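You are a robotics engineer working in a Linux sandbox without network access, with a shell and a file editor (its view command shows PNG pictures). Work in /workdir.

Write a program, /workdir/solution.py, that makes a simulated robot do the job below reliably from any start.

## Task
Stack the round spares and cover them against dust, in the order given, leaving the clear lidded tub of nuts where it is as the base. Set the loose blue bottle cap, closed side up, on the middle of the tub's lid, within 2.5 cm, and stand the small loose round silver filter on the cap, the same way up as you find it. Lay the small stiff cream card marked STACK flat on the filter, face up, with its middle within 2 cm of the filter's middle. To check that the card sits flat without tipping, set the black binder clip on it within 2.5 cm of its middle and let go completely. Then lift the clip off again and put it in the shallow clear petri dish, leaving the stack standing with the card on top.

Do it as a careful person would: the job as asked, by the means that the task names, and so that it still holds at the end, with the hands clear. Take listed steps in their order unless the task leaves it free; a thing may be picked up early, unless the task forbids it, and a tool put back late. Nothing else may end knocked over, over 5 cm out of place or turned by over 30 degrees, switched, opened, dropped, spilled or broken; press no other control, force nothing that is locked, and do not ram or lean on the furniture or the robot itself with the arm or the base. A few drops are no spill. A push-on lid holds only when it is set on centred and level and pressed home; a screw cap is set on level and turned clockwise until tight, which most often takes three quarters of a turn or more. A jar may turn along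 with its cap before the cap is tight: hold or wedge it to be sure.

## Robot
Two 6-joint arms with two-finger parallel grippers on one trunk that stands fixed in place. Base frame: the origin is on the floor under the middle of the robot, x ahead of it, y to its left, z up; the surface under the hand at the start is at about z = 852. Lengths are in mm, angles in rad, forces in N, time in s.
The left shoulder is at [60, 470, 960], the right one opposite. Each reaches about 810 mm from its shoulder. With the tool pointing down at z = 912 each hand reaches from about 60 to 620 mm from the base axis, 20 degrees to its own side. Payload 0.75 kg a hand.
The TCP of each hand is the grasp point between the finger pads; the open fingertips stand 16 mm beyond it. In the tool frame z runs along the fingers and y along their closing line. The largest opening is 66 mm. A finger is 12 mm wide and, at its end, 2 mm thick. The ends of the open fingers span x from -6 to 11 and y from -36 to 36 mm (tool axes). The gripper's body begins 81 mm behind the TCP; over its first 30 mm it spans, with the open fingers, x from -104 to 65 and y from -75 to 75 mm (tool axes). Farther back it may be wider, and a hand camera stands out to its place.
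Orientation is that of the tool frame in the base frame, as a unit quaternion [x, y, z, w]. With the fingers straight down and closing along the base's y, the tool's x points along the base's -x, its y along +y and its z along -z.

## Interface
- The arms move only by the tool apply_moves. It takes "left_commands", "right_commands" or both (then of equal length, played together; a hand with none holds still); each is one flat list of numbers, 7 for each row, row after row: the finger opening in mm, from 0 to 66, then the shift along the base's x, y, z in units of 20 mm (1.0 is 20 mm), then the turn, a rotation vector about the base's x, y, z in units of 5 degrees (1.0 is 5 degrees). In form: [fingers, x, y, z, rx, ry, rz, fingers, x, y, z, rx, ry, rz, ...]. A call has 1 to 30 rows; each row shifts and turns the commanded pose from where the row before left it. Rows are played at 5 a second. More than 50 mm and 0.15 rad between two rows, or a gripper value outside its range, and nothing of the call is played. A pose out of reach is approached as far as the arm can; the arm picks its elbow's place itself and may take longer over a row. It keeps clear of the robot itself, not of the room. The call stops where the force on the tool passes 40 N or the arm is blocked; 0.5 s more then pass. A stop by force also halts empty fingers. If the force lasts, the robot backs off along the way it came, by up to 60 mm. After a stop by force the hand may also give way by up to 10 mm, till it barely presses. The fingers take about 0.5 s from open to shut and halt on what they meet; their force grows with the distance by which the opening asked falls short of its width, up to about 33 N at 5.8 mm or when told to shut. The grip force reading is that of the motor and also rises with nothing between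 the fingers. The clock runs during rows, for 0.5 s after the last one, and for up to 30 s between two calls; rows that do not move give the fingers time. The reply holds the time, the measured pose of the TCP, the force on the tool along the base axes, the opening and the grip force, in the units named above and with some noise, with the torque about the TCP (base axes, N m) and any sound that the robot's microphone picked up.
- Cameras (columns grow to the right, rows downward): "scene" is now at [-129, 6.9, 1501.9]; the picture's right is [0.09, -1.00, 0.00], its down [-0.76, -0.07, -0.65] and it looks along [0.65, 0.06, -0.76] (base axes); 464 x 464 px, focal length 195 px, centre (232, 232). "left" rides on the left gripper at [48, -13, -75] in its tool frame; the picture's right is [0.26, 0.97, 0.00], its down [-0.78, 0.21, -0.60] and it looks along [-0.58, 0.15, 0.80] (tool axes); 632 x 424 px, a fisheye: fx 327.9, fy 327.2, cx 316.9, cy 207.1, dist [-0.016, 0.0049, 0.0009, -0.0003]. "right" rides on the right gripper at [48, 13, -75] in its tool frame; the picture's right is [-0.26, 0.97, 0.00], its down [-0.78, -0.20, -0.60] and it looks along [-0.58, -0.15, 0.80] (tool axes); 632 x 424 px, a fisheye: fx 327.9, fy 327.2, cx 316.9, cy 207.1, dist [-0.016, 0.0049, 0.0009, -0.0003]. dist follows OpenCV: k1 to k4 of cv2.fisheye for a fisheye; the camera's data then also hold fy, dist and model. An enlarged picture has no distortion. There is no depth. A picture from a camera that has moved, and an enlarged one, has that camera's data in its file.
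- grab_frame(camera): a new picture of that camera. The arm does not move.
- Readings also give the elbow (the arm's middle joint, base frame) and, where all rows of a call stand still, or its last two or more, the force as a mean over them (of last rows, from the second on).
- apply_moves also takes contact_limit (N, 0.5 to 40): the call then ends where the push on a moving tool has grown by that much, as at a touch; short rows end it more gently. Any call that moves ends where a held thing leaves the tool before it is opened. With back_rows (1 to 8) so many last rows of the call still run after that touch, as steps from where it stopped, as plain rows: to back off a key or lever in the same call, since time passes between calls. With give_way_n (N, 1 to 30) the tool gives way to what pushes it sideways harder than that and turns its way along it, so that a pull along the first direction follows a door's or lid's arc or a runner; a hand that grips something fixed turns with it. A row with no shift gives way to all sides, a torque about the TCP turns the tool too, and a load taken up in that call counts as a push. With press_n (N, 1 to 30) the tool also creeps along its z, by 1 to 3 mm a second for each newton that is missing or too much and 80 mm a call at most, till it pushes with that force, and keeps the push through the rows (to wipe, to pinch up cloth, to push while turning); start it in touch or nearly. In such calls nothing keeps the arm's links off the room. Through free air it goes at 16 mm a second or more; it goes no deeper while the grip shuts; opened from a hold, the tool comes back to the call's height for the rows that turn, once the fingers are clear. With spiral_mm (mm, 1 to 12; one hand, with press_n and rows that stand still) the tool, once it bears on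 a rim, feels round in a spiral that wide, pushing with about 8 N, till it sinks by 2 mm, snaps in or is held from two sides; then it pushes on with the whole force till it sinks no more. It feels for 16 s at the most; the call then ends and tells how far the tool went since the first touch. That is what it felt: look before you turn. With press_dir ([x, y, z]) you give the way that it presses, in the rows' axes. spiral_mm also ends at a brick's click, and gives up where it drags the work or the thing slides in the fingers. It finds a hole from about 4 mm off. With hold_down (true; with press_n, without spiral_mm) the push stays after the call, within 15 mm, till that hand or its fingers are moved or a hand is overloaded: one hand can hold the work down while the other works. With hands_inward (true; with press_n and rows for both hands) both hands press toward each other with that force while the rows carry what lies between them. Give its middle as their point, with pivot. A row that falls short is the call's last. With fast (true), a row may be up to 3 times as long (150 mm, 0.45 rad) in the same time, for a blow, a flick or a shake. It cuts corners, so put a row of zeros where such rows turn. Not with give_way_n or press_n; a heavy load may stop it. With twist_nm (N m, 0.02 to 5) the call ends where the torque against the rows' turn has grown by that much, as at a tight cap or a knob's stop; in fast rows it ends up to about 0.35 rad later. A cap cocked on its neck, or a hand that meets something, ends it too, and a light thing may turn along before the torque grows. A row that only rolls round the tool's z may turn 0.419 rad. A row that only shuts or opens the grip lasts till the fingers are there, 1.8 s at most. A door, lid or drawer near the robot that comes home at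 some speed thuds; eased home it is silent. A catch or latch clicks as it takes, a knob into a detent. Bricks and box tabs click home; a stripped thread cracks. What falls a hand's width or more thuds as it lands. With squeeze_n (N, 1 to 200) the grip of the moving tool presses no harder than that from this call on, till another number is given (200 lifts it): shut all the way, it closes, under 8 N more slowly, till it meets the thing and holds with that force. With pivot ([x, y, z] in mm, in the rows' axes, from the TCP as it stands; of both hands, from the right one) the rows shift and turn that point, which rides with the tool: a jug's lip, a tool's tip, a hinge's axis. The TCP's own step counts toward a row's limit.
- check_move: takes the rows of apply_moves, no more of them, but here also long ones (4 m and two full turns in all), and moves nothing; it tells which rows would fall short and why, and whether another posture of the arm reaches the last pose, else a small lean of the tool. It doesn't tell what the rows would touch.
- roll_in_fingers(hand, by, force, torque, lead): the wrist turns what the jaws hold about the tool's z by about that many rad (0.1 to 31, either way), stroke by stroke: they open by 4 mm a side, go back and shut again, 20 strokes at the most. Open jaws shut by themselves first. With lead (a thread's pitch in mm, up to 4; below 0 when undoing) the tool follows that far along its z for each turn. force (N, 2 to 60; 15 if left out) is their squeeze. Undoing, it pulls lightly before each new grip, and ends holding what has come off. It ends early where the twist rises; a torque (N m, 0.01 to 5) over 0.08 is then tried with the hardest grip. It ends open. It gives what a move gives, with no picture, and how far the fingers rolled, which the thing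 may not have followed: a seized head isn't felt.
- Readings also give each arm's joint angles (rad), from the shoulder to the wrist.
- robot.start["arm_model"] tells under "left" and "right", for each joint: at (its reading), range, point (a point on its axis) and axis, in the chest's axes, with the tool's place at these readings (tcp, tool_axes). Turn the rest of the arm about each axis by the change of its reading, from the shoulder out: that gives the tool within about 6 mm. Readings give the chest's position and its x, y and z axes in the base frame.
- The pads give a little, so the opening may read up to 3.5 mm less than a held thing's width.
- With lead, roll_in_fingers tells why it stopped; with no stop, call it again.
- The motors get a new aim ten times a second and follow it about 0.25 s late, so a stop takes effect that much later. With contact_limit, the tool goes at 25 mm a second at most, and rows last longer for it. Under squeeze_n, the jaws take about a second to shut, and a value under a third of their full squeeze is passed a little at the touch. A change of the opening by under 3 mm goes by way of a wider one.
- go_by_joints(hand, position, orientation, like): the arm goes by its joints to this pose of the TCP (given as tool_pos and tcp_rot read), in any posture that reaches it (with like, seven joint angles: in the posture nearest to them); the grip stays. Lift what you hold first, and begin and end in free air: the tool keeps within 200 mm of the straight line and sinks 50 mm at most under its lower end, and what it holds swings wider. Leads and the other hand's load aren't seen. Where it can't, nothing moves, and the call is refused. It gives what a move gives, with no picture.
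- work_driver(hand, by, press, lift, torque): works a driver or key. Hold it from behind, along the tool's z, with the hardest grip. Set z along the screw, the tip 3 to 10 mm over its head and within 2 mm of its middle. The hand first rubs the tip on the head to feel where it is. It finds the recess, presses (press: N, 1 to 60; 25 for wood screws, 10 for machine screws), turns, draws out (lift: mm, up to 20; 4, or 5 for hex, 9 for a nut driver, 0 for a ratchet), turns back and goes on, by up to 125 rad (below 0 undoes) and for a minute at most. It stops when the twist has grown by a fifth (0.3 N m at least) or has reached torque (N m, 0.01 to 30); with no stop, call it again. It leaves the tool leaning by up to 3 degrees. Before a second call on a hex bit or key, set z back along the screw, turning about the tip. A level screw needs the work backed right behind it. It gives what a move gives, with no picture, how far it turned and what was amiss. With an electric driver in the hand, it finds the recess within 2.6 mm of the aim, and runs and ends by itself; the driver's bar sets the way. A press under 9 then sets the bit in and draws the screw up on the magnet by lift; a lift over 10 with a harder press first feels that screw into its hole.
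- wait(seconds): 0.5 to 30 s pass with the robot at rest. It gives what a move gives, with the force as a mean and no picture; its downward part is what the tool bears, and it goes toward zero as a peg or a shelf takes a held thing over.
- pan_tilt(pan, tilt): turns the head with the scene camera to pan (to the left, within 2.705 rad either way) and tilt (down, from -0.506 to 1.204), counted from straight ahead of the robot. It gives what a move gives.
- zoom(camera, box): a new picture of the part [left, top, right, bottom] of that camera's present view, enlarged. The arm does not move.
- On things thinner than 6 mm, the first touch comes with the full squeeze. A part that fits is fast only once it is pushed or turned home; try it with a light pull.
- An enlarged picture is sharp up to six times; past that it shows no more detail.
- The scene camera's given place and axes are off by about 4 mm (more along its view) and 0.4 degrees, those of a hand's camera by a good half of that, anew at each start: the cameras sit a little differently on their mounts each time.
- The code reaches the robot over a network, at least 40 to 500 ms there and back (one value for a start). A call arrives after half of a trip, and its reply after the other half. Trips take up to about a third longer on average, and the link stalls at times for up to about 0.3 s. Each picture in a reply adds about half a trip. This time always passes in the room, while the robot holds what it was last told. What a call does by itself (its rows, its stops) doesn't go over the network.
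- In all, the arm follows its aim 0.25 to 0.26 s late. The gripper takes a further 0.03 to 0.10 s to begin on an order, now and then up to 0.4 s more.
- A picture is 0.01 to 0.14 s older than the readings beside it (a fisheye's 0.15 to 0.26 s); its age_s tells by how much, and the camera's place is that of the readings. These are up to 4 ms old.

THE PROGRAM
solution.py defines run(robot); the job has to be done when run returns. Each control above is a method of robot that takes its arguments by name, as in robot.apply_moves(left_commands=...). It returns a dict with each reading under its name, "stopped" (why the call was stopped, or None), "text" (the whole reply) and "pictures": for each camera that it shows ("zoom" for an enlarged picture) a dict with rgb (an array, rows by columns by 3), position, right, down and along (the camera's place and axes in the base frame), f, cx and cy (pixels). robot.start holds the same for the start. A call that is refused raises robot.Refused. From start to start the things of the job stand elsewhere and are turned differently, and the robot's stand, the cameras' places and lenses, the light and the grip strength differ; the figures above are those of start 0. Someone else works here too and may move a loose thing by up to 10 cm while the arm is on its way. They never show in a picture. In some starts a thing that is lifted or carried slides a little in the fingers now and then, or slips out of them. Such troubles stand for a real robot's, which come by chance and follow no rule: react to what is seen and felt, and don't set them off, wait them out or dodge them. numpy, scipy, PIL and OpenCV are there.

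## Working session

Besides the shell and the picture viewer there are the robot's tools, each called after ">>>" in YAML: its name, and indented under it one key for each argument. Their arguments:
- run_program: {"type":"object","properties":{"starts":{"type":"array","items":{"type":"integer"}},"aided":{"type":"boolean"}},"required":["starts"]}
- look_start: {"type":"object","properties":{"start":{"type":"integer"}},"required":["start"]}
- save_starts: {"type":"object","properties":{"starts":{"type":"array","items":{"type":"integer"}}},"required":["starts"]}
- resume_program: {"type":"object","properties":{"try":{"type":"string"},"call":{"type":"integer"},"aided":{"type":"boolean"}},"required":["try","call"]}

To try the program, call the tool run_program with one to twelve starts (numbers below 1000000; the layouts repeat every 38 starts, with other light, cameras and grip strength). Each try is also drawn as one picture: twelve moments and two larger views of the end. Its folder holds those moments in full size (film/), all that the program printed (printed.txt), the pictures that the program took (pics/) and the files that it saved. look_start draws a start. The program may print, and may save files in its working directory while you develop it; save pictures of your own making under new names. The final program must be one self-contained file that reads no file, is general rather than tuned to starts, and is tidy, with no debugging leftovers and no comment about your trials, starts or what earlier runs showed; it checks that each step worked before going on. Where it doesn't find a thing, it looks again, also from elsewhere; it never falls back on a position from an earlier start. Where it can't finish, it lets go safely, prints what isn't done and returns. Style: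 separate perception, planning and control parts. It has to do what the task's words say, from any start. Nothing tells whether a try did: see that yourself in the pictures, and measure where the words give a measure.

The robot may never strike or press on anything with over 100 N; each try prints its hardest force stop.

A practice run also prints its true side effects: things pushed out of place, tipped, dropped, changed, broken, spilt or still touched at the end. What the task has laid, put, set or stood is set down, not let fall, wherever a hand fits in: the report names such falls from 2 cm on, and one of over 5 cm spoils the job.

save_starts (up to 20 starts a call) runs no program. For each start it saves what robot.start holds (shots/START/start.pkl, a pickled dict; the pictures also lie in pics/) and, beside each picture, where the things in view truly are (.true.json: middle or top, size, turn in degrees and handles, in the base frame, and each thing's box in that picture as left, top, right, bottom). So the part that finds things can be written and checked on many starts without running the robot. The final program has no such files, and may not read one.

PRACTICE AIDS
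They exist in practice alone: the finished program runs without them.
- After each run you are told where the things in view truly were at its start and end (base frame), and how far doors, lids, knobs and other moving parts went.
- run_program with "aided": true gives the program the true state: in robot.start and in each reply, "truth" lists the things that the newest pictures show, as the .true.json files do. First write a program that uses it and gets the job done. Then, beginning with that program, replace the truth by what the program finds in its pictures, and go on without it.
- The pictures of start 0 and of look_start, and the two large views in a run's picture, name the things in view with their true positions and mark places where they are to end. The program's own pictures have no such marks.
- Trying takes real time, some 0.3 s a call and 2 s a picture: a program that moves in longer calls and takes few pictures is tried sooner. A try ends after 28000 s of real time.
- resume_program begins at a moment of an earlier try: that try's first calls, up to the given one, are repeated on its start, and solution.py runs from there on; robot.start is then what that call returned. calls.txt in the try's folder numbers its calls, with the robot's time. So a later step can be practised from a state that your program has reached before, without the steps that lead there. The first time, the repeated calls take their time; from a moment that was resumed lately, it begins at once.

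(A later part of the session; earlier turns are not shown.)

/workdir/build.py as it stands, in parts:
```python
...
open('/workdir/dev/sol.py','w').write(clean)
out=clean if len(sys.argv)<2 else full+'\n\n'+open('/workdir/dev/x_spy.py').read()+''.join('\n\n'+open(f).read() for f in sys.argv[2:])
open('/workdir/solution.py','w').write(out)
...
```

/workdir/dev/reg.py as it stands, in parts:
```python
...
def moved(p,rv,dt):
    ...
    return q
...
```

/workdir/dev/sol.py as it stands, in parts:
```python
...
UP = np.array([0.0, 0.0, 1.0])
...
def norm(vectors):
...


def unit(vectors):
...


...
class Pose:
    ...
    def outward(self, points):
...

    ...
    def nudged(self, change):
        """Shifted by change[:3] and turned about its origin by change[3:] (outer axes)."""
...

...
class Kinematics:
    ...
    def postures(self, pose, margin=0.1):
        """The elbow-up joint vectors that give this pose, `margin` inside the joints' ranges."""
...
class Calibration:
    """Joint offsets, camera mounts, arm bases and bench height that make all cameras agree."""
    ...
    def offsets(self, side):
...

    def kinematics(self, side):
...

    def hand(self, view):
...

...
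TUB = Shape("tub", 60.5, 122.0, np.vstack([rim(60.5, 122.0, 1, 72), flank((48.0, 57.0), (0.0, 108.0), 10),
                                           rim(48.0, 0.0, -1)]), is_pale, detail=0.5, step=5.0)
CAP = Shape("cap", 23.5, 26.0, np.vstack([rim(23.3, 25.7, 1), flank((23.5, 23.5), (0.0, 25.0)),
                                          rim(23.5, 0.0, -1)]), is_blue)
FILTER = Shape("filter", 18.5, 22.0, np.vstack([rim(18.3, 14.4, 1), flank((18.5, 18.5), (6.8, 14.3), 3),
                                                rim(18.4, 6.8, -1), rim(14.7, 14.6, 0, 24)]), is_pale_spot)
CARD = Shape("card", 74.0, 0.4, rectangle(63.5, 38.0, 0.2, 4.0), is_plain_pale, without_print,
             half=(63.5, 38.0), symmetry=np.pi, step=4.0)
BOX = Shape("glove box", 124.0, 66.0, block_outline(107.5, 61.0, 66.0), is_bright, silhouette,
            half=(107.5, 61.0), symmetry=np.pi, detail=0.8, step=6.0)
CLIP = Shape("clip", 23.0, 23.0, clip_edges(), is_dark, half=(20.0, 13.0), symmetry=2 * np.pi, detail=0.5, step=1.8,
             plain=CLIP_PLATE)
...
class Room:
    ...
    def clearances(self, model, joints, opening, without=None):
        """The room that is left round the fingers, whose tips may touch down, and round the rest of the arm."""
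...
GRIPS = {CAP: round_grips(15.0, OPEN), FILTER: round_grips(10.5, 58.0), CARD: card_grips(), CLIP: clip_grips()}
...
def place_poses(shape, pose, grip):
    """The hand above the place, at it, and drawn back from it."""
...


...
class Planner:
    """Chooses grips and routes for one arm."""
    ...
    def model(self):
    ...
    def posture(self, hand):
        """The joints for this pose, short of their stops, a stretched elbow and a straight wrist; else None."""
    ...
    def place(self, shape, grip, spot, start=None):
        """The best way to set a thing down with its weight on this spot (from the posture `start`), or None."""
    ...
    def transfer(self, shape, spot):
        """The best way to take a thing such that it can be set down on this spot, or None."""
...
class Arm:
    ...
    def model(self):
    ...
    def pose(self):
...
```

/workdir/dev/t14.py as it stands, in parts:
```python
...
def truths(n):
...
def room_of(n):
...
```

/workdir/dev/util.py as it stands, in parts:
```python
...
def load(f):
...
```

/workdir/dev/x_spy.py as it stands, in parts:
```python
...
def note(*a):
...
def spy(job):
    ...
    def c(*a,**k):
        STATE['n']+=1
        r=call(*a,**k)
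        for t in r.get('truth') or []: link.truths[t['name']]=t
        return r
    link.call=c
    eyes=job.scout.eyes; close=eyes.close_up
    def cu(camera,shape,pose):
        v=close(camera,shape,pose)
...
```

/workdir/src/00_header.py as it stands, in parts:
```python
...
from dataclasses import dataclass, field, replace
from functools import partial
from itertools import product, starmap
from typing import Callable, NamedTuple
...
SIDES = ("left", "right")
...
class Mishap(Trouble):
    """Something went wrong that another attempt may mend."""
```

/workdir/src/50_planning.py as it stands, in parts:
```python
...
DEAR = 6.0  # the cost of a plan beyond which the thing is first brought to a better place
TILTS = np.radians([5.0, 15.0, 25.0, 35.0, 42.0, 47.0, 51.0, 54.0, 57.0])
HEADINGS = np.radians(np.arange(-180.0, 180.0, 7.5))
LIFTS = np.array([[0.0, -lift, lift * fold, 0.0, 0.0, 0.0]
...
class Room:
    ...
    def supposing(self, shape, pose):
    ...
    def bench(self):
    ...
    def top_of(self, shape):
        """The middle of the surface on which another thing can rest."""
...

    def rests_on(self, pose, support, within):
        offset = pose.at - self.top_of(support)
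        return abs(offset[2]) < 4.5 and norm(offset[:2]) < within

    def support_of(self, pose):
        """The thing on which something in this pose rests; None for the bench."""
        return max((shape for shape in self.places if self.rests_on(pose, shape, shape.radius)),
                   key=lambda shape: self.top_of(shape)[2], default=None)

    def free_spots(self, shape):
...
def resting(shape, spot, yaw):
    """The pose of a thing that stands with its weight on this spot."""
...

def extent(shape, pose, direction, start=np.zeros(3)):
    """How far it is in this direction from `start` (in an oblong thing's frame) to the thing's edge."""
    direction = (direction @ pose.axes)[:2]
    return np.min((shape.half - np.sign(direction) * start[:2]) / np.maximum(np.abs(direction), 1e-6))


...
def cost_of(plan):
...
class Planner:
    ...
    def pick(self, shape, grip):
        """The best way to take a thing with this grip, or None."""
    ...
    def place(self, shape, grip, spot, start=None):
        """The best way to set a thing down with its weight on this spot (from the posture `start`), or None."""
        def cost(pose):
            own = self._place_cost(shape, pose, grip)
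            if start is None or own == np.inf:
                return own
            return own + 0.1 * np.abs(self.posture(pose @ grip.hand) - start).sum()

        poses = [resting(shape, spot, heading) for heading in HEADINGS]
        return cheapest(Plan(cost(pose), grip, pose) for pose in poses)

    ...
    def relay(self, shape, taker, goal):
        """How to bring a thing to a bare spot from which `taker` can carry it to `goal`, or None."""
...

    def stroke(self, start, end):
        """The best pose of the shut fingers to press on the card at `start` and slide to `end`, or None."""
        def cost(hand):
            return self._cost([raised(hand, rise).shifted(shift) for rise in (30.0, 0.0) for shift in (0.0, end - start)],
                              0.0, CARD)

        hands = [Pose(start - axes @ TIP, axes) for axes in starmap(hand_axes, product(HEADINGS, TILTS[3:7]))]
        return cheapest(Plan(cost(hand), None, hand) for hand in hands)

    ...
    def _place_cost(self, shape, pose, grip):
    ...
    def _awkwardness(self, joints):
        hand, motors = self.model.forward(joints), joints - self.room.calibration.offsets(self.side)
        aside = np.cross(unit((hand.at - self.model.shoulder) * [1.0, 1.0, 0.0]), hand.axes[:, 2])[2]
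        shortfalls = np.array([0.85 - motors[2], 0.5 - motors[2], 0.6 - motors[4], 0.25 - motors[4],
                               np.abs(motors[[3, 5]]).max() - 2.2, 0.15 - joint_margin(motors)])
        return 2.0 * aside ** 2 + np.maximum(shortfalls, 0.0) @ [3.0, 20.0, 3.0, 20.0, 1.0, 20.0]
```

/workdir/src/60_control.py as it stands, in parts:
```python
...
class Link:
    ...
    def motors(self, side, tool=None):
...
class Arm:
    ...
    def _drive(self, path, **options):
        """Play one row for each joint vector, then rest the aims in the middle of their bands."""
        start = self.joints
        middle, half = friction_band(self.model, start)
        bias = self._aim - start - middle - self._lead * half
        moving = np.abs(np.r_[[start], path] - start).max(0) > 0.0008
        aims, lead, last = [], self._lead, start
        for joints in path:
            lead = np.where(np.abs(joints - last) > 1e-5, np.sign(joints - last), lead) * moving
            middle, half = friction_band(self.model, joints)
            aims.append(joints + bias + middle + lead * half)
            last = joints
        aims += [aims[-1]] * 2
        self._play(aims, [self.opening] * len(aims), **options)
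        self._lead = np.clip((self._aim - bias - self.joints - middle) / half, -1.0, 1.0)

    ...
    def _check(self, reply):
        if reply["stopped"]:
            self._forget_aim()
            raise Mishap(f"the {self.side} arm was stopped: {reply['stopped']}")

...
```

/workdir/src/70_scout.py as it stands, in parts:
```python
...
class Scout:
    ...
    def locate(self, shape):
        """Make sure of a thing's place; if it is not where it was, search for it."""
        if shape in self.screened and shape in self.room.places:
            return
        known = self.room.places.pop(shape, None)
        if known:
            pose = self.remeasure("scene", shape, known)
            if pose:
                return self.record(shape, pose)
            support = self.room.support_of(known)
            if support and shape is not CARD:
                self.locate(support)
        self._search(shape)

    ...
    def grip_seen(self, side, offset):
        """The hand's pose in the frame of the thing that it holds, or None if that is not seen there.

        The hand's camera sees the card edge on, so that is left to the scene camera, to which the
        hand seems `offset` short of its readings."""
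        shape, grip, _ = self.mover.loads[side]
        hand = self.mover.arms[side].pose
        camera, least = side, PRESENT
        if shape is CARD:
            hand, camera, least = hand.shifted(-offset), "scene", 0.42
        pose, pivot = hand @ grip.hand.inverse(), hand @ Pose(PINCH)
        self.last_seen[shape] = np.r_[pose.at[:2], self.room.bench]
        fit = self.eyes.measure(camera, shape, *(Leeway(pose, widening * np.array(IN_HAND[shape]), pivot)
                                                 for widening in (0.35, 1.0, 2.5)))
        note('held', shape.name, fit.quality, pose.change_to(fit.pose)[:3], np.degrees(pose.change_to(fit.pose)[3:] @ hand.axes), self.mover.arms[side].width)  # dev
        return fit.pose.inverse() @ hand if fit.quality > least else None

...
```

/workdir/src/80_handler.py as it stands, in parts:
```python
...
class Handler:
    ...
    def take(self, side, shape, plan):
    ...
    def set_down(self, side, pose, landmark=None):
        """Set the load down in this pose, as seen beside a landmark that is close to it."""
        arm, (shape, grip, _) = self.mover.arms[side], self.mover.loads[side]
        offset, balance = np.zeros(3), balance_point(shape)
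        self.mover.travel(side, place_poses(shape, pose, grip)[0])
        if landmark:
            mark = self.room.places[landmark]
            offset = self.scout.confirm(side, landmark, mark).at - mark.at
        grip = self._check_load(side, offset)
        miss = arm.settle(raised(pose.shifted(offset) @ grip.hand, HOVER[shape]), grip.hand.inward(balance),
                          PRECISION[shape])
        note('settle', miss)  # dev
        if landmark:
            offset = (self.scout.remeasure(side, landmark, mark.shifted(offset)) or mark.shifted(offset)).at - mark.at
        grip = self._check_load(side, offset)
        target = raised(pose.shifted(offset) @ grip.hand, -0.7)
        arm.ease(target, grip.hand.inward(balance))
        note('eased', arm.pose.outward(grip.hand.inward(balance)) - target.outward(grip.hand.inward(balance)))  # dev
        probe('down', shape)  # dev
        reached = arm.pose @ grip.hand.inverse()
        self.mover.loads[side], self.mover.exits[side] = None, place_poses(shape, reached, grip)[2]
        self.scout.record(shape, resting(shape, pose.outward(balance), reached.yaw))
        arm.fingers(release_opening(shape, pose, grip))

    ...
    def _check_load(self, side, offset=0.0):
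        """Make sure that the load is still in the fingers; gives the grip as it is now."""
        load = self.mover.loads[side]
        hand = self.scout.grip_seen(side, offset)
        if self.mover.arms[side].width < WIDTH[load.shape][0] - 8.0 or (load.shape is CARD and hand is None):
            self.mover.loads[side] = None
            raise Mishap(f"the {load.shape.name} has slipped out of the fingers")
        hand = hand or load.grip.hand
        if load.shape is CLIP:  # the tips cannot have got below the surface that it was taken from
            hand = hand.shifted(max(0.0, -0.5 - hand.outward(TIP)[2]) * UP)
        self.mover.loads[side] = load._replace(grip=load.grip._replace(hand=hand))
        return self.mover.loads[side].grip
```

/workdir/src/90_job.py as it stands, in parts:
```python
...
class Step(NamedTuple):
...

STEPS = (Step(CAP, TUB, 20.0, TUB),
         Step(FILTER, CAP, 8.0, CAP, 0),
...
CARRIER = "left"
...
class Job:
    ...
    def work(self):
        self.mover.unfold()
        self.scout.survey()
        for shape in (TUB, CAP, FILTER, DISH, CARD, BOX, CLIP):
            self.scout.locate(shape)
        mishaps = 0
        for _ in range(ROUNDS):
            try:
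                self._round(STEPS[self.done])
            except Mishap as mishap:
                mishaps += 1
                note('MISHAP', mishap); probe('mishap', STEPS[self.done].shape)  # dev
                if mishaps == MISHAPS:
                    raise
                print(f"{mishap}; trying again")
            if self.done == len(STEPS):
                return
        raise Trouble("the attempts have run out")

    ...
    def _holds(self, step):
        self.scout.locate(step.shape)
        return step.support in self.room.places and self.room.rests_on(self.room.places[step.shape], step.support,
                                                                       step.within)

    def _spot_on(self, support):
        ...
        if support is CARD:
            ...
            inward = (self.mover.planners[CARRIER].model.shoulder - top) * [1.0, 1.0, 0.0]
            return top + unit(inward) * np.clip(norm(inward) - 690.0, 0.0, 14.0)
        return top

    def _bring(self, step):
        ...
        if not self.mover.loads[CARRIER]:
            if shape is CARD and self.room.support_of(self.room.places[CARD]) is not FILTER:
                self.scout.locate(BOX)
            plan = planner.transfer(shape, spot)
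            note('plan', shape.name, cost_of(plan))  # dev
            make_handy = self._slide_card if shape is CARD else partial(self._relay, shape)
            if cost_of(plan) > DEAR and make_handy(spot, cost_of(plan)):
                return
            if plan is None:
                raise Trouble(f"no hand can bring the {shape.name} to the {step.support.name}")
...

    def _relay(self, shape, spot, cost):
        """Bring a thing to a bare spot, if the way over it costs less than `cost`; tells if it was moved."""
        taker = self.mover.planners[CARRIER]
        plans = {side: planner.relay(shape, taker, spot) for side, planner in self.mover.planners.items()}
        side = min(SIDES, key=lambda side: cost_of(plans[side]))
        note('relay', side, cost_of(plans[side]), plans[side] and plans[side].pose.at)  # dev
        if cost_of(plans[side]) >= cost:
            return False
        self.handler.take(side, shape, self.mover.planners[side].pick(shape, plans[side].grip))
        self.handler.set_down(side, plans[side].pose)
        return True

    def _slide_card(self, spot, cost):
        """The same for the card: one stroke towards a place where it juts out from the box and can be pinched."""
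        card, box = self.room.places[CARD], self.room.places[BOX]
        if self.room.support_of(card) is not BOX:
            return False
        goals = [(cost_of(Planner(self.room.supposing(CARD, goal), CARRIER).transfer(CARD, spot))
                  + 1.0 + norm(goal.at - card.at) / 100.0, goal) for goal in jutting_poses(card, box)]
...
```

```bash
cd /workdir && head -c 1500 runs/015_start27/calls.txt; echo ...; sed -n 86,110p runs/015_start27/calls.txt | cut -c1-400; ls runs/015_start27/pics | head; cat dev/t14.py
```

```text
1 1.2 s apply_moves
2 3.5 s apply_moves
3 7.1 s apply_moves
4 8.2 s go_by_joints
5 9.8 s go_by_joints
6 11.0 s pan_tilt
7 11.2 s grab_frame
8 11.4 s zoom
9 11.6 s zoom
10 11.8 s zoom
11 12.0 s zoom
12 12.2 s zoom
13 12.5 s zoom
14 12.7 s zoom
15 12.9 s zoom
16 13.1 s zoom
17 15.7 s apply_moves
18 15.9 s grab_frame
19 18.9 s apply_moves
20 19.0 s grab_frame
21 22.0 s apply_moves
22 22.1 s grab_frame
23 25.0 s apply_moves
24 25.1 s grab_frame
25 29.5 s apply_moves
26 29.6 s grab_frame
27 34.1 s apply_moves
28 34.3 s grab_frame
29 37.3 s apply_moves
30 37.4 s grab_frame
31 40.8 s apply_moves
32 43.6 s apply_moves
33 43.8 s grab_frame
34 47.3 s apply_moves
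35 47.5 s grab_frame
36 51.0 s apply_moves
37 51.2 s grab_frame
38 54.9 s apply_moves
39 55.1 s grab_frame
40 58.6 s apply_moves
41 58.7 s grab_frame
42 63.5 s apply_moves
43 63.7 s grab_frame
44 69.6 s apply_moves
45 79.7 s zoom
46 86.0 s zoom
47 86.3 s zoom
48 92.6 s apply_moves
49 92.7 s zoom
50 95.2 s apply_moves
51 96.6 s apply_moves
52 97.9 s apply_moves
53 98.0 s zoom
54 102.9 s apply_moves
55 104.9 s apply_moves
56 108.2 s apply_moves
57 110.2 s apply_moves
58 110.4 s zoom
59 110.6 s zoom
60 117.0 s apply_moves
61 117.1 s zoom
62 117.4 s zoom
63 120.5 s apply_moves
64 122.0 s apply_moves
65 122.1 s zoom
66 122.4 s zoom
67 125.3 s apply_moves
68 125.4 s zoom
69 127.8 s apply_moves
70 132.2 s apply_moves
71 137.6 s apply_moves
72 137.8 s zoom
73 138.0 s zoom
74 138.3 s zoom
75 141.3 s apply_moves
76 147.1 s apply_moves
77...
86 164.0 s zoom
87 168.6 s apply_moves
88 172.3 s apply_moves
89 172.4 s zoom
90 172.7 s zoom
91 174.5 s apply_moves
92 174.6 s zoom
93 181.6 s apply_moves
94 181.7 s zoom
95 188.5 s apply_moves
96 188.7 s zoom
97 189.0 s zoom
98 191.8 s apply_moves
99 193.3 s apply_moves
100 194.5 s apply_moves
101 195.8 s apply_moves
102 195.9 s zoom
103 196.2 s zoom
104 199.3 s apply_moves
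105 199.4 s zoom
106 201.4 s apply_moves
107 205.8 s apply_moves
108 211.2 s apply_moves
109 211.3 s zoom
110 213.4 s apply_moves
000_left.json
000_left.png
000_right.json
000_right.png
000_scene.json
000_scene.png
008_scene.json
008_scene.png
009_zoom.json
009_zoom.png
from t9 import *
import json
def truths(n):
    T={}
    for f in glob.glob('/workdir/shots/%d/pics/*.true.json'%n):
        t=json.load(open(f))
        for x in (t if isinstance(t,list) else t.get('things',t)): T[x['name']]=x
    return T
def room_of(n):
    T=truths(n); cal=Calibration({}); r=Room(cal)
    if n==7: T['binder clip']={'centre':[581,-223,858],'yaw':0}
    for k,s in SH.items(): r.places[s]=true_pose(T,k)
    r.places[BOX]=r.places[CARD].shifted(np.array([0,-65,-66.]))
    return r
def desc(P,shape,plan,poses):
    if plan is None: return 'NONE'
    h=poses(shape,plan.pose,plan.grip)[2 if poses is pick_poses else 1]; a=h.axes[:,2]
    return 'c%.1f t%d off%d'%(plan.cost,round(np.degrees(np.arccos(-a[2]))),np.degrees(wrap(bearing(a)-bearing(h.at-P.model.shoulder))))
if __name__=='__main__':
  for n in [int(a) for a in sys.argv[1:]] or sorted(int(d) for d in os.listdir('/workdir/shots')):
    r=room_of(n); P=Planner(r,'left'); out=[]; t0=time.time()
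    tub=r.places[TUB].at; spot=tub+122*UP; d=(P.model.shoulder-tub)*[1,1,0]; spot=spot+unit(d)*np.clip(norm(d)-690,0,14)
    for s in (CAP,FILTER,CARD,CLIP):
        plan=P.transfer(s,spot)
        pl=plan and P.place(s,plan.grip,spot)
        out.append('%s[%s | %s]'%(s.name,desc(P,s,plan,pick_poses),desc(P,s,pl,place_poses)))
        r.places[s]=pl.pose if pl else level_pose(spot); spot=spot+s.height*UP
    print(n,'%.0fs'%(time.time()-t0),*out)
```

```bash
cd /workdir/dev && cat > t33.py <<'E'
from t14 import *
for n in [int(a) for a in sys.argv[1:]] or sorted(int(d) for d in os.listdir('/workdir/shots')):
    try: r=room_of(n)
    except KeyError: print(n,'nokey'); continue
    L=Planner(r,'left'); tub=r.places[TUB].at; spot=tub+122*UP; d=(L.model.shoulder-tub)*[1,1,0]
    if norm(d)<650: continue
    spot=spot+unit(d)*np.clip(norm(d)-690,0,14); out=[]
    for s in (CAP,FILTER,CARD,CLIP):
        if s is CLIP:
            o=[]
            for g in GRIPS[CLIP][::5]:
                pl=L.place(s,g,spot)
                if pl: o.append('%d:%.2f'%(np.degrees(np.arccos(-g.hand.axes[2,2])),L.posture(pl.pose@g.hand)[2]))
            out.append(' '.join(o[:len(o)//2]))
        plan=L.transfer(s,spot)
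        if plan is None: out.append(s.name+' none'); break
        pl=L.place(s,plan.grip,spot); h=plan.pose@plan.grip.yielding@plan.grip.hand
        out.append('%s t%d q%.2f cl%.0f c%.1f'%(s.name,round(np.degrees(np.arccos(-h.axes[2,2]))),min(L.posture(x)[2] for x in place_poses(s,pl.pose,plan.grip)),r.clearances(L.model,L.posture(h),66,s)[1],plan.cost))
        r.places[s]=pl.pose; spot=spot+s.height*UP
    print(n,round(norm(d)),*out,sep=' | ',flush=True)
E
timeout 560 python3 t33.py
```

```text
1 | 710 | cap t42 q0.70 cl36 c1.3 | filter t47 q0.79 cl23 c1.8 | card t81 q1.61 cl22 c3.0 | 42:0.45 47:0.73 51:0.83 54:0.84 57:0.92 | clip t47 q0.72 cl20 c3.2
4 | 656 | cap t35 q0.85 cl45 c0.9 | filter t42 q0.98 cl32 c1.2 | card t81 q1.78 cl21 c2.4 | 35:0.66 42:0.94 47:1.01 51:1.03 54:1.10 57:1.16 | clip t42 q0.93 cl28 c2.1
6 | 711 | cap t42 q0.67 cl36 c1.3 | filter t47 q0.75 cl23 c1.8 | card t82 q1.61 cl19 c4.4 | 42:0.40 47:0.71 51:0.83 54:0.86 | clip none
7 | 680 | cap t42 q0.84 cl36 c0.8 | filter t42 q0.79 cl32 c1.3 | card t82 q1.71 cl19 c4.4 | 42:0.71 47:0.86 51:0.92 54:0.92 57:0.99 | clip none
10 | 671 | cap t42 q0.86 cl36 c1.0 | filter t42 q0.87 cl32 c1.1 | card t81 q1.73 cl22 c2.2 | 42:0.79 47:0.88 51:0.99 54:0.98 57:1.05 | clip none
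11 | 673 | cap t42 q0.90 cl34 c1.5 | filter t42 q0.86 cl32 c1.1 | card t81 q1.70 cl21 c2.4 | 42:0.78 47:0.86 51:0.98 54:0.97 57:1.04 | clip t42 q0.78 cl28 c2.2
13 | 673 | cap t42 q0.90 cl36 c1.0 | filter t42 q0.85 cl32 c1.1 | card t74 q1.69 cl42 c3.1 | 42:0.77 47:0.86 51:0.97 54:0.97 57:1.04 | clip t42 q0.76 cl14 c9.3
16 | 691 | cap t42 q0.76 cl36 c1.2 | filter t42 q0.67 cl32 c1.6 | card t81 q1.65 cl22 c2.2 | 42:0.56 47:0.79 51:0.84 54:0.91 57:0.98 | clip t51 q0.83 cl12 c8.3
19 | 706 | cap t42 q0.75 cl31 c1.2 | filter t42 q0.65 cl32 c1.7 | card t81 q1.62 cl22 c2.4 | 42:0.53 47:0.76 51:0.86 54:0.87 57:0.95 | clip t47 q0.76 cl20 c5.3
21 | 721 | cap t47 q0.75 cl27 c1.6 | filter t47 q0.66 cl23 c2.1 | card t81 q1.51 cl22 c2.4 | 47:0.58 51:0.69 54:0.80 57:0.80 | clip none
26 | 701 | cap t42 q0.77 cl36 c1.1 | filter t42 q0.67 cl32 c1.6 | card t81 q1.59 cl22 c2.4 | 42:0.56 47:0.78 51:0.87 54:0.87 57:0.95 | clip t47 q0.77 cl20 c4.0
27 | 713 | cap t47 q0.81 cl27 c1.4 | filter t47 q0.75 cl23 c1.9 | card t81 q1.58 cl22 c2.4 | 47:0.69 51:0.80 54:0.82 57:0.90 | clip t47 q0.68 cl20 c5.7
28 | 659 | cap t42 q0.98 cl36 c1.0 | filter t42 q0.95 cl32 c1.2 | card t81 q1.79 cl22 c2.3 | 35:0.62 42:0.91 47:0.99 51:1.07 54:1.06 57:1.12 | clip t42 q0.90 cl28 c1.7
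33 | 679 | cap t42 q0.85 cl36 c0.9 | filter t42 q0.79 cl32 c1.3 | card t78 q1.71 cl25 c3.2 | 42:0.71 47:0.85 51:0.91 54:0.99 57:1.06 | clip none
53 | 736 | cap t47 q0.58 cl27 c1.9 | filter t51 q0.64 cl15 c3.2 | card t78 q1.45 cl33 c2.8 | 51:0.58 54:0.68 57:0.79 | clip none
```

```bash
cd /workdir/dev && cat > t34.py <<'E'
from t9 import *
for run,idx in (('015_start27',[18,19,20,22,23,24,25,46,47,48,49,71,72,73,74,75,76]),('015_start6',[18,19,20,22,23,24,25,26]),('015_start1',[18,19,20,21]),('015_start19',[18,19,20,21])):
    d=load('/workdir/runs/%s/views.pkl'%run); c=Calibration(d['mounts']); c.errors=d['errors']; m=c.kinematics('left'); print(run,c.offsets('left')*100,m.shoulder)
    for i in idx:
        l=d['looks'][i]; h=l['hand']['left']; j=[q for q in m.postures(h,-.2) if q[4]>0]
        print(i,l['shape'],h.at,'tilt %.0f'%np.degrees(np.arccos(-h.axes[2,2])),j and j[0]-c.offsets('left'))
E
python3 t34.py
```

```text
015_start27 [-0.2  -0.6   0.22  0.83 -0.45 -1.29] [ 60.84 469.08 957.98]
18 cap [ 668.47   84.02 1058.79] tilt 55 [ 0.58  0.84  0.54 -0.06  0.82  0.08]
19 filter [ 668.47   84.02 1058.79] tilt 55 [ 0.58  0.84  0.54 -0.06  0.82  0.08]
20 filter [ 665.8    85.83 1040.86] tilt 52 [ 0.58  0.84  0.58 -0.07  0.82  0.08]
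22 cap [ 661.84   86.21 1037.16] tilt 57 [ 0.58  0.74  0.81 -0.09  0.61  0.11]
23 filter [ 661.84   86.21 1037.16] tilt 57 [ 0.58  0.74  0.81 -0.09  0.61  0.11]
24 cap [ 647.56   93.11 1035.66] tilt 52 [ 0.59  0.72  0.81 -0.08  0.72  0.1 ]
25 filter [ 647.56   93.11 1035.66] tilt 52 [ 0.59  0.72  0.81 -0.08  0.72  0.1 ]
46 card [ 666.2    86.73 1084.74] tilt 60 [ 0.56  0.75  0.66 -0.    0.7   0.04]
47 clip [ 666.2    86.73 1084.74] tilt 60 [ 0.56  0.75  0.66 -0.    0.7   0.04]
48 clip [ 647.45   94.94 1046.99] tilt 49 [ 0.57  0.75  0.7  -0.02  0.85  0.04]
49 clip [ 644.3    96.71 1071.66] tilt 51 [ 0.57  0.71  0.7  -0.02  0.84  0.04]
71 card [ 655.56   69.56 1064.45] tilt 59 [ 0.56  0.76  0.7   0.21  0.68 -0.23]
72 clip [ 655.56   69.56 1064.45] tilt 59 [ 0.56  0.76  0.7   0.21  0.68 -0.23]
73 card [ 651.6    91.86 1050.27] tilt 50 [ 0.55  0.78  0.64  0.1   0.86 -0.13]
74 clip [ 651.6    91.86 1050.27] tilt 50 [ 0.55  0.78  0.64  0.1   0.86 -0.13]
75 clip [ 644.86   99.01 1041.64] tilt 46 [ 0.54  0.77  0.64  0.09  0.93 -0.13]
76 clip [ 648.62   96.   1045.38] tilt 48 [ 0.54  0.77  0.65  0.1   0.89 -0.13]
015_start6 [ 0.45  0.09  0.34  0.5   2.8  -0.11] [ 64.45 471.89 961.81]
18 cap [ 656.27   77.6  1058.56] tilt 53 [ 0.56  0.79  0.62  0.11  0.77 -0.12]
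19 filter [ 656.27   77.6  1058.56] tilt 53 [ 0.56  0.79  0.62  0.11  0.77 -0.12]
20 filter [ 642.26   86.07 1021.99] tilt 45 [ 0.56  0.8   0.64  0.09  0.9  -0.11]
22 cap [ 656.16   77.8  1034.9 ] tilt 52 [ 0.6   0.79  0.69 -0.08  0.72  0.11]
23 filter [ 656.16   77.8  1034.9 ] tilt 52 [ 0.6   0.79  0.69 -0.08  0.72  0.11]
24 cap [ 641.85   86.08 1024.94] tilt 45 [ 0.6   0.8   0.64 -0.06  0.89  0.09]
25 filter [ 641.85   86.08 1024.94] tilt 45 [ 0.6   0.8   0.64 -0.06  0.89  0.09]
26 filter [ 632.14   92.12 1022.44] tilt 41 [ 0.6   0.78  0.65 -0.05  0.95  0.09]
015_start1 [ 2.77  0.76 -1.2  -8.68  0.21 -0.06] [ 56.86 467.21 958.7 ]
18 cap [ 281.77  380.51 1219.66] tilt 15 [ 0.34 -0.42  1.45  0.09  1.86 -0.01]
19 filter [348.09 349.31 915.29] tilt 52 [-0.06 -0.21  2.64  1.55  0.7  -2.14]
20 filter [374.6  311.66 886.44] tilt 53 [ 0.09 -0.    2.57  1.88  0.64 -2.4 ]
21 filter [365.96 331.81 911.84] tilt 51 [ 0.02 -0.14  2.56  1.56  0.65 -2.1 ]
015_start19 [  0.35   0.32  -0.37  -2.13 -10.09  -3.46] [ 33.78 470.21 960.12]
18 cap [ 676.88  127.99 1056.95] tilt 58 [ 0.46  0.83  0.59  0.14  0.81 -0.08]
19 filter [ 676.88  127.99 1056.95] tilt 58 [ 0.46  0.83  0.59  0.14  0.81 -0.08]
20 cap [ 666.65  133.15 1035.55] tilt 53 [ 0.47  0.82  0.64  0.1   0.87 -0.06]
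21 filter [ 666.65  133.15 1035.55] tilt 53 [ 0.47  0.82  0.64  0.1   0.87 -0.06]
```

```bash
cd /workdir && python3 - <<'E'
def edit(p,*pairs):
    s=open(p).read()
    for a,b in pairs:
        assert s.count(a)==1,(p,a,s.count(a))
        s=s.replace(a,b)
    open(p,'w').write(s)
edit('src/00_header.py',('''    """Something went wrong that another attempt may mend."""
''','''    """Something went wrong that another attempt may mend."""


class Slip(Mishap):
    """A hand has lost what it held."""

    def __init__(self, side):
        super().__init__(f"the {side} hand has lost what it held")
        self.side = side
'''),('from functools import partial\n',''))
edit('src/50_planning.py',
('''    def rests_on(self, pose, support, within):
        offset = pose.at - self.top_of(support)
        return abs(offset[2]) < 4.5 and norm(offset[:2]) < within

    def support_of(self, pose):
        """The thing on which something in this pose rests; None for the bench."""
        return max((shape for shape in self.places if self.rests_on(pose, shape, shape.radius)),
                   key=lambda shape: self.top_of(shape)[2], default=None)
''','''    def support_of(self, shape, at=None):
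        """The highest thing under this one, as it stands or if it were `at` a place; None for the bench."""
        at = self.places[shape].at if at is None else at
        rises = {other: at - self.top_of(other) for other in self.places if other is not shape}
        under = [other for other, rise in rises.items() if rise[2] > -4.5 and norm(rise[:2]) < other.radius]
        return min(under, key=lambda other: rises[other][2], default=None)

    def rests_on(self, shape, support, within):
        return (self.support_of(shape) is support
                and norm((self.places[shape].at - self.top_of(support)) * [1.0, 1.0, within / 4.5]) < within)

    def landing(self, shape, at):
        """The spot on which a thing comes to rest if it is let go at this place."""
        support = self.support_of(shape, at)
        return np.r_[at[:2], self.top_of(support)[2] if support else self.bench]
'''),
('''def extent(shape''','''def leaning(shape, pose, grip, lean):
    """The thing tipped on its edge, such that the fingers that hold it point less steeply down."""
    axis = unit(np.cross((pose @ grip.hand).axes[:, 2], UP))
    return pose.nudged(lean * np.r_[0.7 * shape.radius * UP, axis])


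def extent(shape'''),
('''            own = self._place_cost(shape, pose, grip)
''','''            own = self._place_cost(shape, pose, grip) + 10.0 * pose.lean
'''),
('''        poses = [resting(shape, spot, heading) for heading in HEADINGS]
''','''        poses = [leaning(shape, resting(shape, spot, heading), grip, lean)
                 for heading, lean in product(HEADINGS, (0.0,) if shape is CARD else LEANS)]
'''),
('''HEADINGS = np''','''LEANS = (0.0, 0.04, 0.08)  # by which a thing may be set down askew, for the sake of the arm's reach
HEADINGS = np'''),
('''[0.85 - motors[2], 0.5 - motors[2], 0.6''','''[0.95 - motors[2], 0.8 - motors[2], 0.6'''),
('''[3.0, 20.0, 3.0, 20.0, 1.0, 20.0]''','''[2.0, 10.0, 3.0, 20.0, 1.0, 20.0]'''),
)
edit('src/60_control.py',
('''            raise Mishap(f"the {self.side} arm was stopped''','''            if "left the tool" in reply["stopped"]:
                raise Slip(self.side)
            raise Mishap(f"the {self.side} arm was stopped'''),
('''"""Play one row for each joint vector, then rest the aims in the middle of their bands."""''','''"""Play one row for each joint vector, with each moving joint's aim ahead by its friction."""'''))
edit('src/70_scout.py',
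('''            support = self.room.support_of(known)
''','''            support = self.room.support_of(shape, known.at)
'''),
('''        self.last_seen[shape] = np.r_[pose.at[:2], self.room.bench]
''',''))
edit('src/80_handler.py',
('''resting(shape, pose.outward(balance), reached.yaw))''','''resting(shape, self.room.landing(shape, pose.outward(balance)), reached.yaw))'''),
('''    def stroke(self''','''    def lose(self, side):
        """Take note that the load is gone, and where to look for it."""
        load, self.mover.loads[side] = self.mover.loads[side], None
        if load:
            self.scout.last_seen[load.shape] = np.r_[self.mover.arms[side].pose.at[:2], self.room.bench]

    def stroke(self'''),
('''            self.mover.loads[side] = None
            raise Mishap(f"the {load.shape.name} has slipped out of the fingers")
''','''            raise Slip(side)
'''))
edit('src/90_job.py',
('''                mishaps += 1
''','''                mishaps += 1
                if isinstance(mishap, Slip):
                    self.handler.lose(mishap.side)
'''),
('''        return step.support in self.room.places and self.room.rests_on(self.room.places[step.shape], step.support,
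                                                                       step.within)
''','''        return self.room.rests_on(step.shape, step.support, step.within)
'''),
('''690.0, 0.0, 14.0)''','''675.0, 0.0, 15.0)'''),
('''Step(CAP, TUB, 20.0, TUB)''','''Step(CAP, TUB, 21.5, TUB)'''),
('''            if shape is CARD and self.room.support_of(self.room.places[CARD]) is not FILTER:
                self.scout.locate(BOX)
            plan = planner.transfer(shape, spot)
            note('plan', shape.name, cost_of(plan))  # dev
            make_handy = self._slide_card if shape is CARD else partial(self._relay, shape)
            if cost_of(plan) > DEAR and make_handy(spot, cost_of(plan)):
                return
''','''            if shape is CARD and self.room.support_of(CARD) is BOX:
                self.scout.locate(BOX)
            plan = planner.transfer(shape, spot)
            note('plan', shape.name, cost_of(plan))  # dev
            if self._prepare(shape, spot, plan):
                return
'''),
('''    def _relay(self, shape, spot, cost):
        """Bring a thing to a bare spot, if the way over it costs less than `cost`; tells if it was moved."""
        taker = self.mover.planners[CARRIER]
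        plans = {side: planner.relay(shape, taker, spot) for side, planner in self.mover.planners.items()}
        side = min(SIDES, key=lambda side: cost_of(plans[side]))
        note('relay', side, cost_of(plans[side]), plans[side] and plans[side].pose.at)  # dev
        if cost_of(plans[side]) >= cost:
            return False
        self.handler.take(side, shape, self.mover.planners[side].pick(shape, plans[side].grip))
        self.handler.set_down(side, plans[side].pose)
        return True

    def _slide_card(self, spot, cost):
        """The same for the card: one stroke towards a place where it juts out from the box and can be pinched."""
        card, box = self.room.places[CARD], self.room.places[BOX]
        if self.room.support_of(card) is not BOX:
            return False
''','''    def _prepare(self, shape, spot, plan):
        """Make the job easier where this plan, or the clip's after it, is awkward; tells if anything was moved."""
        planner = self.mover.planners[CARRIER]
        if shape is not CARD:
            return cost_of(plan) > DEAR and self._relay(shape, planner, spot, cost_of(plan))
        if cost_of(plan) > DEAR and self._slide_card(spot, cost_of(plan)):
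            return True
        return plan is not None and self._free_clip(planner.place(CARD, plan.grip, spot).pose)

    def _free_clip(self, card):
        """Bring the clip to a better spot now, if the card would hinder that once it lies in this pose."""
        self.scout.locate(CLIP)
        later = self.room.supposing(CARD, card)
        taker = Planner(later, CARRIER)
        cost = cost_of(taker.transfer(CLIP, card.at))
        if self.room.support_of(CLIP) or cost < DEAR:
            return False
        cost = min(cost, *(cost_of(Planner(later, side).relay(CLIP, taker, card.at)) for side in SIDES))
        note('clip later', cost)  # dev
        return cost > DEAR and self._relay(CLIP, taker, card.at, cost - 1.5)

    def _relay(self, shape, taker, spot, cost):
        """Bring a thing to a bare spot, if the way over it costs less than `cost`; tells if it was moved."""
        plans = {side: planner.relay(shape, taker, spot) for side, planner in self.mover.planners.items()}
        side = min(SIDES, key=lambda side: cost_of(plans[side]))
        note('relay', side, cost_of(plans[side]), plans[side] and plans[side].pose.at)  # dev
        if cost_of(plans[side]) >= cost:
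            return False
        self.handler.take(side, shape, self.mover.planners[side].pick(shape, plans[side].grip))
        self.handler.set_down(side, plans[side].pose)
        return True

    def _slide_card(self, spot, cost):
        """The same for the card: one stroke towards a place where it juts out from the box and can be pinched."""
        card, box = self.room.places[CARD], self.room.places[BOX]
        if self.room.support_of(CARD) is not BOX:
            return False
'''))
edit('dev/x_spy.py',('''        for t in r.get('truth') or []: link.truths[t['name']]=t
''','''        for t in r.get('truth') or []: link.truths[t['name']]=t
        if a[0]=='apply_moves':
            s='left' if 'left_commands' in k else 'right'; F=r[s+'_force']
            if norm(np.array(F))>27 or r['stopped']: note('force',s,F,'q3',r[s+'_joint angles'][3])
'''))
E
python3 build.py dev; cd dev; sed -i 's/690,0,14/675,0,15/' t33.py t15.py t14.py; timeout 560 python3 t33.py
```

```text
1 | 710 | cap t47 q0.82 cl27 c1.5 | filter t47 q0.80 cl23 c1.9 | card t81 q1.63 cl21 c3.1 | 42:0.73 47:0.81 51:0.81 54:0.85 57:0.93 | clip t51 q0.83 cl12 c5.0
4 | 656 | cap t42 q1.00 cl36 c0.9 | filter t42 q0.98 cl32 c1.2 | card t81 q1.78 cl21 c2.4 | 35:0.86 42:0.94 47:1.01 51:1.03 54:1.10 57:1.16 | clip t42 q0.93 cl28 c2.1
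6 | 711 | cap t47 q0.84 cl27 c1.5 | filter t47 q0.80 cl23 c2.0 | card t82 q1.61 cl19 c4.6 | 42:0.71 47:0.81 51:0.84 54:0.87 57:0.95 | clip none
7 | 680 | cap t42 q0.88 cl36 c1.0 | filter t42 q0.84 cl32 c1.3 | card t82 q1.73 cl19 c4.6 | 35:0.65 42:0.84 47:0.90 51:0.96 54:0.96 57:1.03 | clip none
10 | 671 | cap t42 q0.91 cl36 c1.1 | filter t42 q0.87 cl32 c1.3 | card t81 q1.73 cl22 c2.2 | 35:0.69 42:0.79 47:0.93 51:0.99 54:0.98 57:1.05 | clip none
11 | 673 | cap t42 q0.90 cl34 c1.6 | filter t42 q0.86 cl32 c1.3 | card t81 q1.70 cl21 c2.4 | 35:0.67 42:0.86 47:0.92 51:0.98 54:0.97 57:1.04 | clip t42 q0.86 cl28 c2.5
13 | 673 | cap t42 q0.90 cl36 c1.1 | filter t42 q0.85 cl32 c1.3 | card t74 q1.69 cl42 c3.1 | 35:0.67 42:0.86 47:0.92 51:0.97 54:0.97 57:1.04 | clip t42 q0.85 cl14 c12.0
16 | 691 | cap t42 q0.87 cl36 c1.1 | filter t42 q0.83 cl32 c1.3 | card t81 q1.72 cl22 c2.2 | 35:0.63 42:0.83 47:0.89 51:0.94 54:1.02 57:1.00 | clip t51 q0.93 cl12 c9.0
19 | 706 | cap t47 q0.86 cl24 c1.6 | filter t47 q0.80 cl23 c1.8 | card t81 q1.63 cl22 c2.5 | 42:0.78 47:0.79 51:0.87 54:0.88 57:0.95 | clip t47 q0.79 cl20 c5.6
21 | 721 | cap t47 q0.78 cl27 c1.9 | filter t47 q0.79 cl23 c2.7 | card t81 q1.52 cl22 c2.4 | 42:0.58 47:0.80 51:0.78 54:0.81 57:0.81 | clip none
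26 | 701 | cap t42 q0.80 cl36 c1.2 | filter t47 q0.85 cl23 c1.8 | card t81 q1.61 cl22 c2.5 | 35:0.47 42:0.81 47:0.83 51:0.91 54:0.91 57:0.98 | clip t47 q0.82 cl20 c4.7
27 | 713 | cap t47 q0.82 cl27 c1.5 | filter t47 q0.79 cl23 c2.2 | card t81 q1.59 cl22 c2.4 | 42:0.69 47:0.80 51:0.81 54:0.83 57:0.91 | clip t51 q0.80 cl12 c6.8
28 | 659 | cap t42 q0.98 cl36 c1.0 | filter t42 q0.95 cl32 c1.2 | card t81 q1.79 cl22 c2.3 | 35:0.83 42:0.91 47:0.99 51:1.07 54:1.06 57:1.12 | clip t42 q0.90 cl28 c1.8
33 | 679 | cap t42 q0.87 cl36 c1.0 | filter t42 q0.84 cl32 c1.3 | card t78 q1.73 cl25 c3.2 | 35:0.65 42:0.84 47:0.90 51:0.95 54:1.02 57:1.09 | clip none
53 | 736 | cap t47 q0.80 cl27 c2.8 | filter t47 q0.72 cl23 c3.9 | card t78 q1.46 cl33 c2.9 | 47:0.63 51:0.79 54:0.78 57:0.80 | clip none
```

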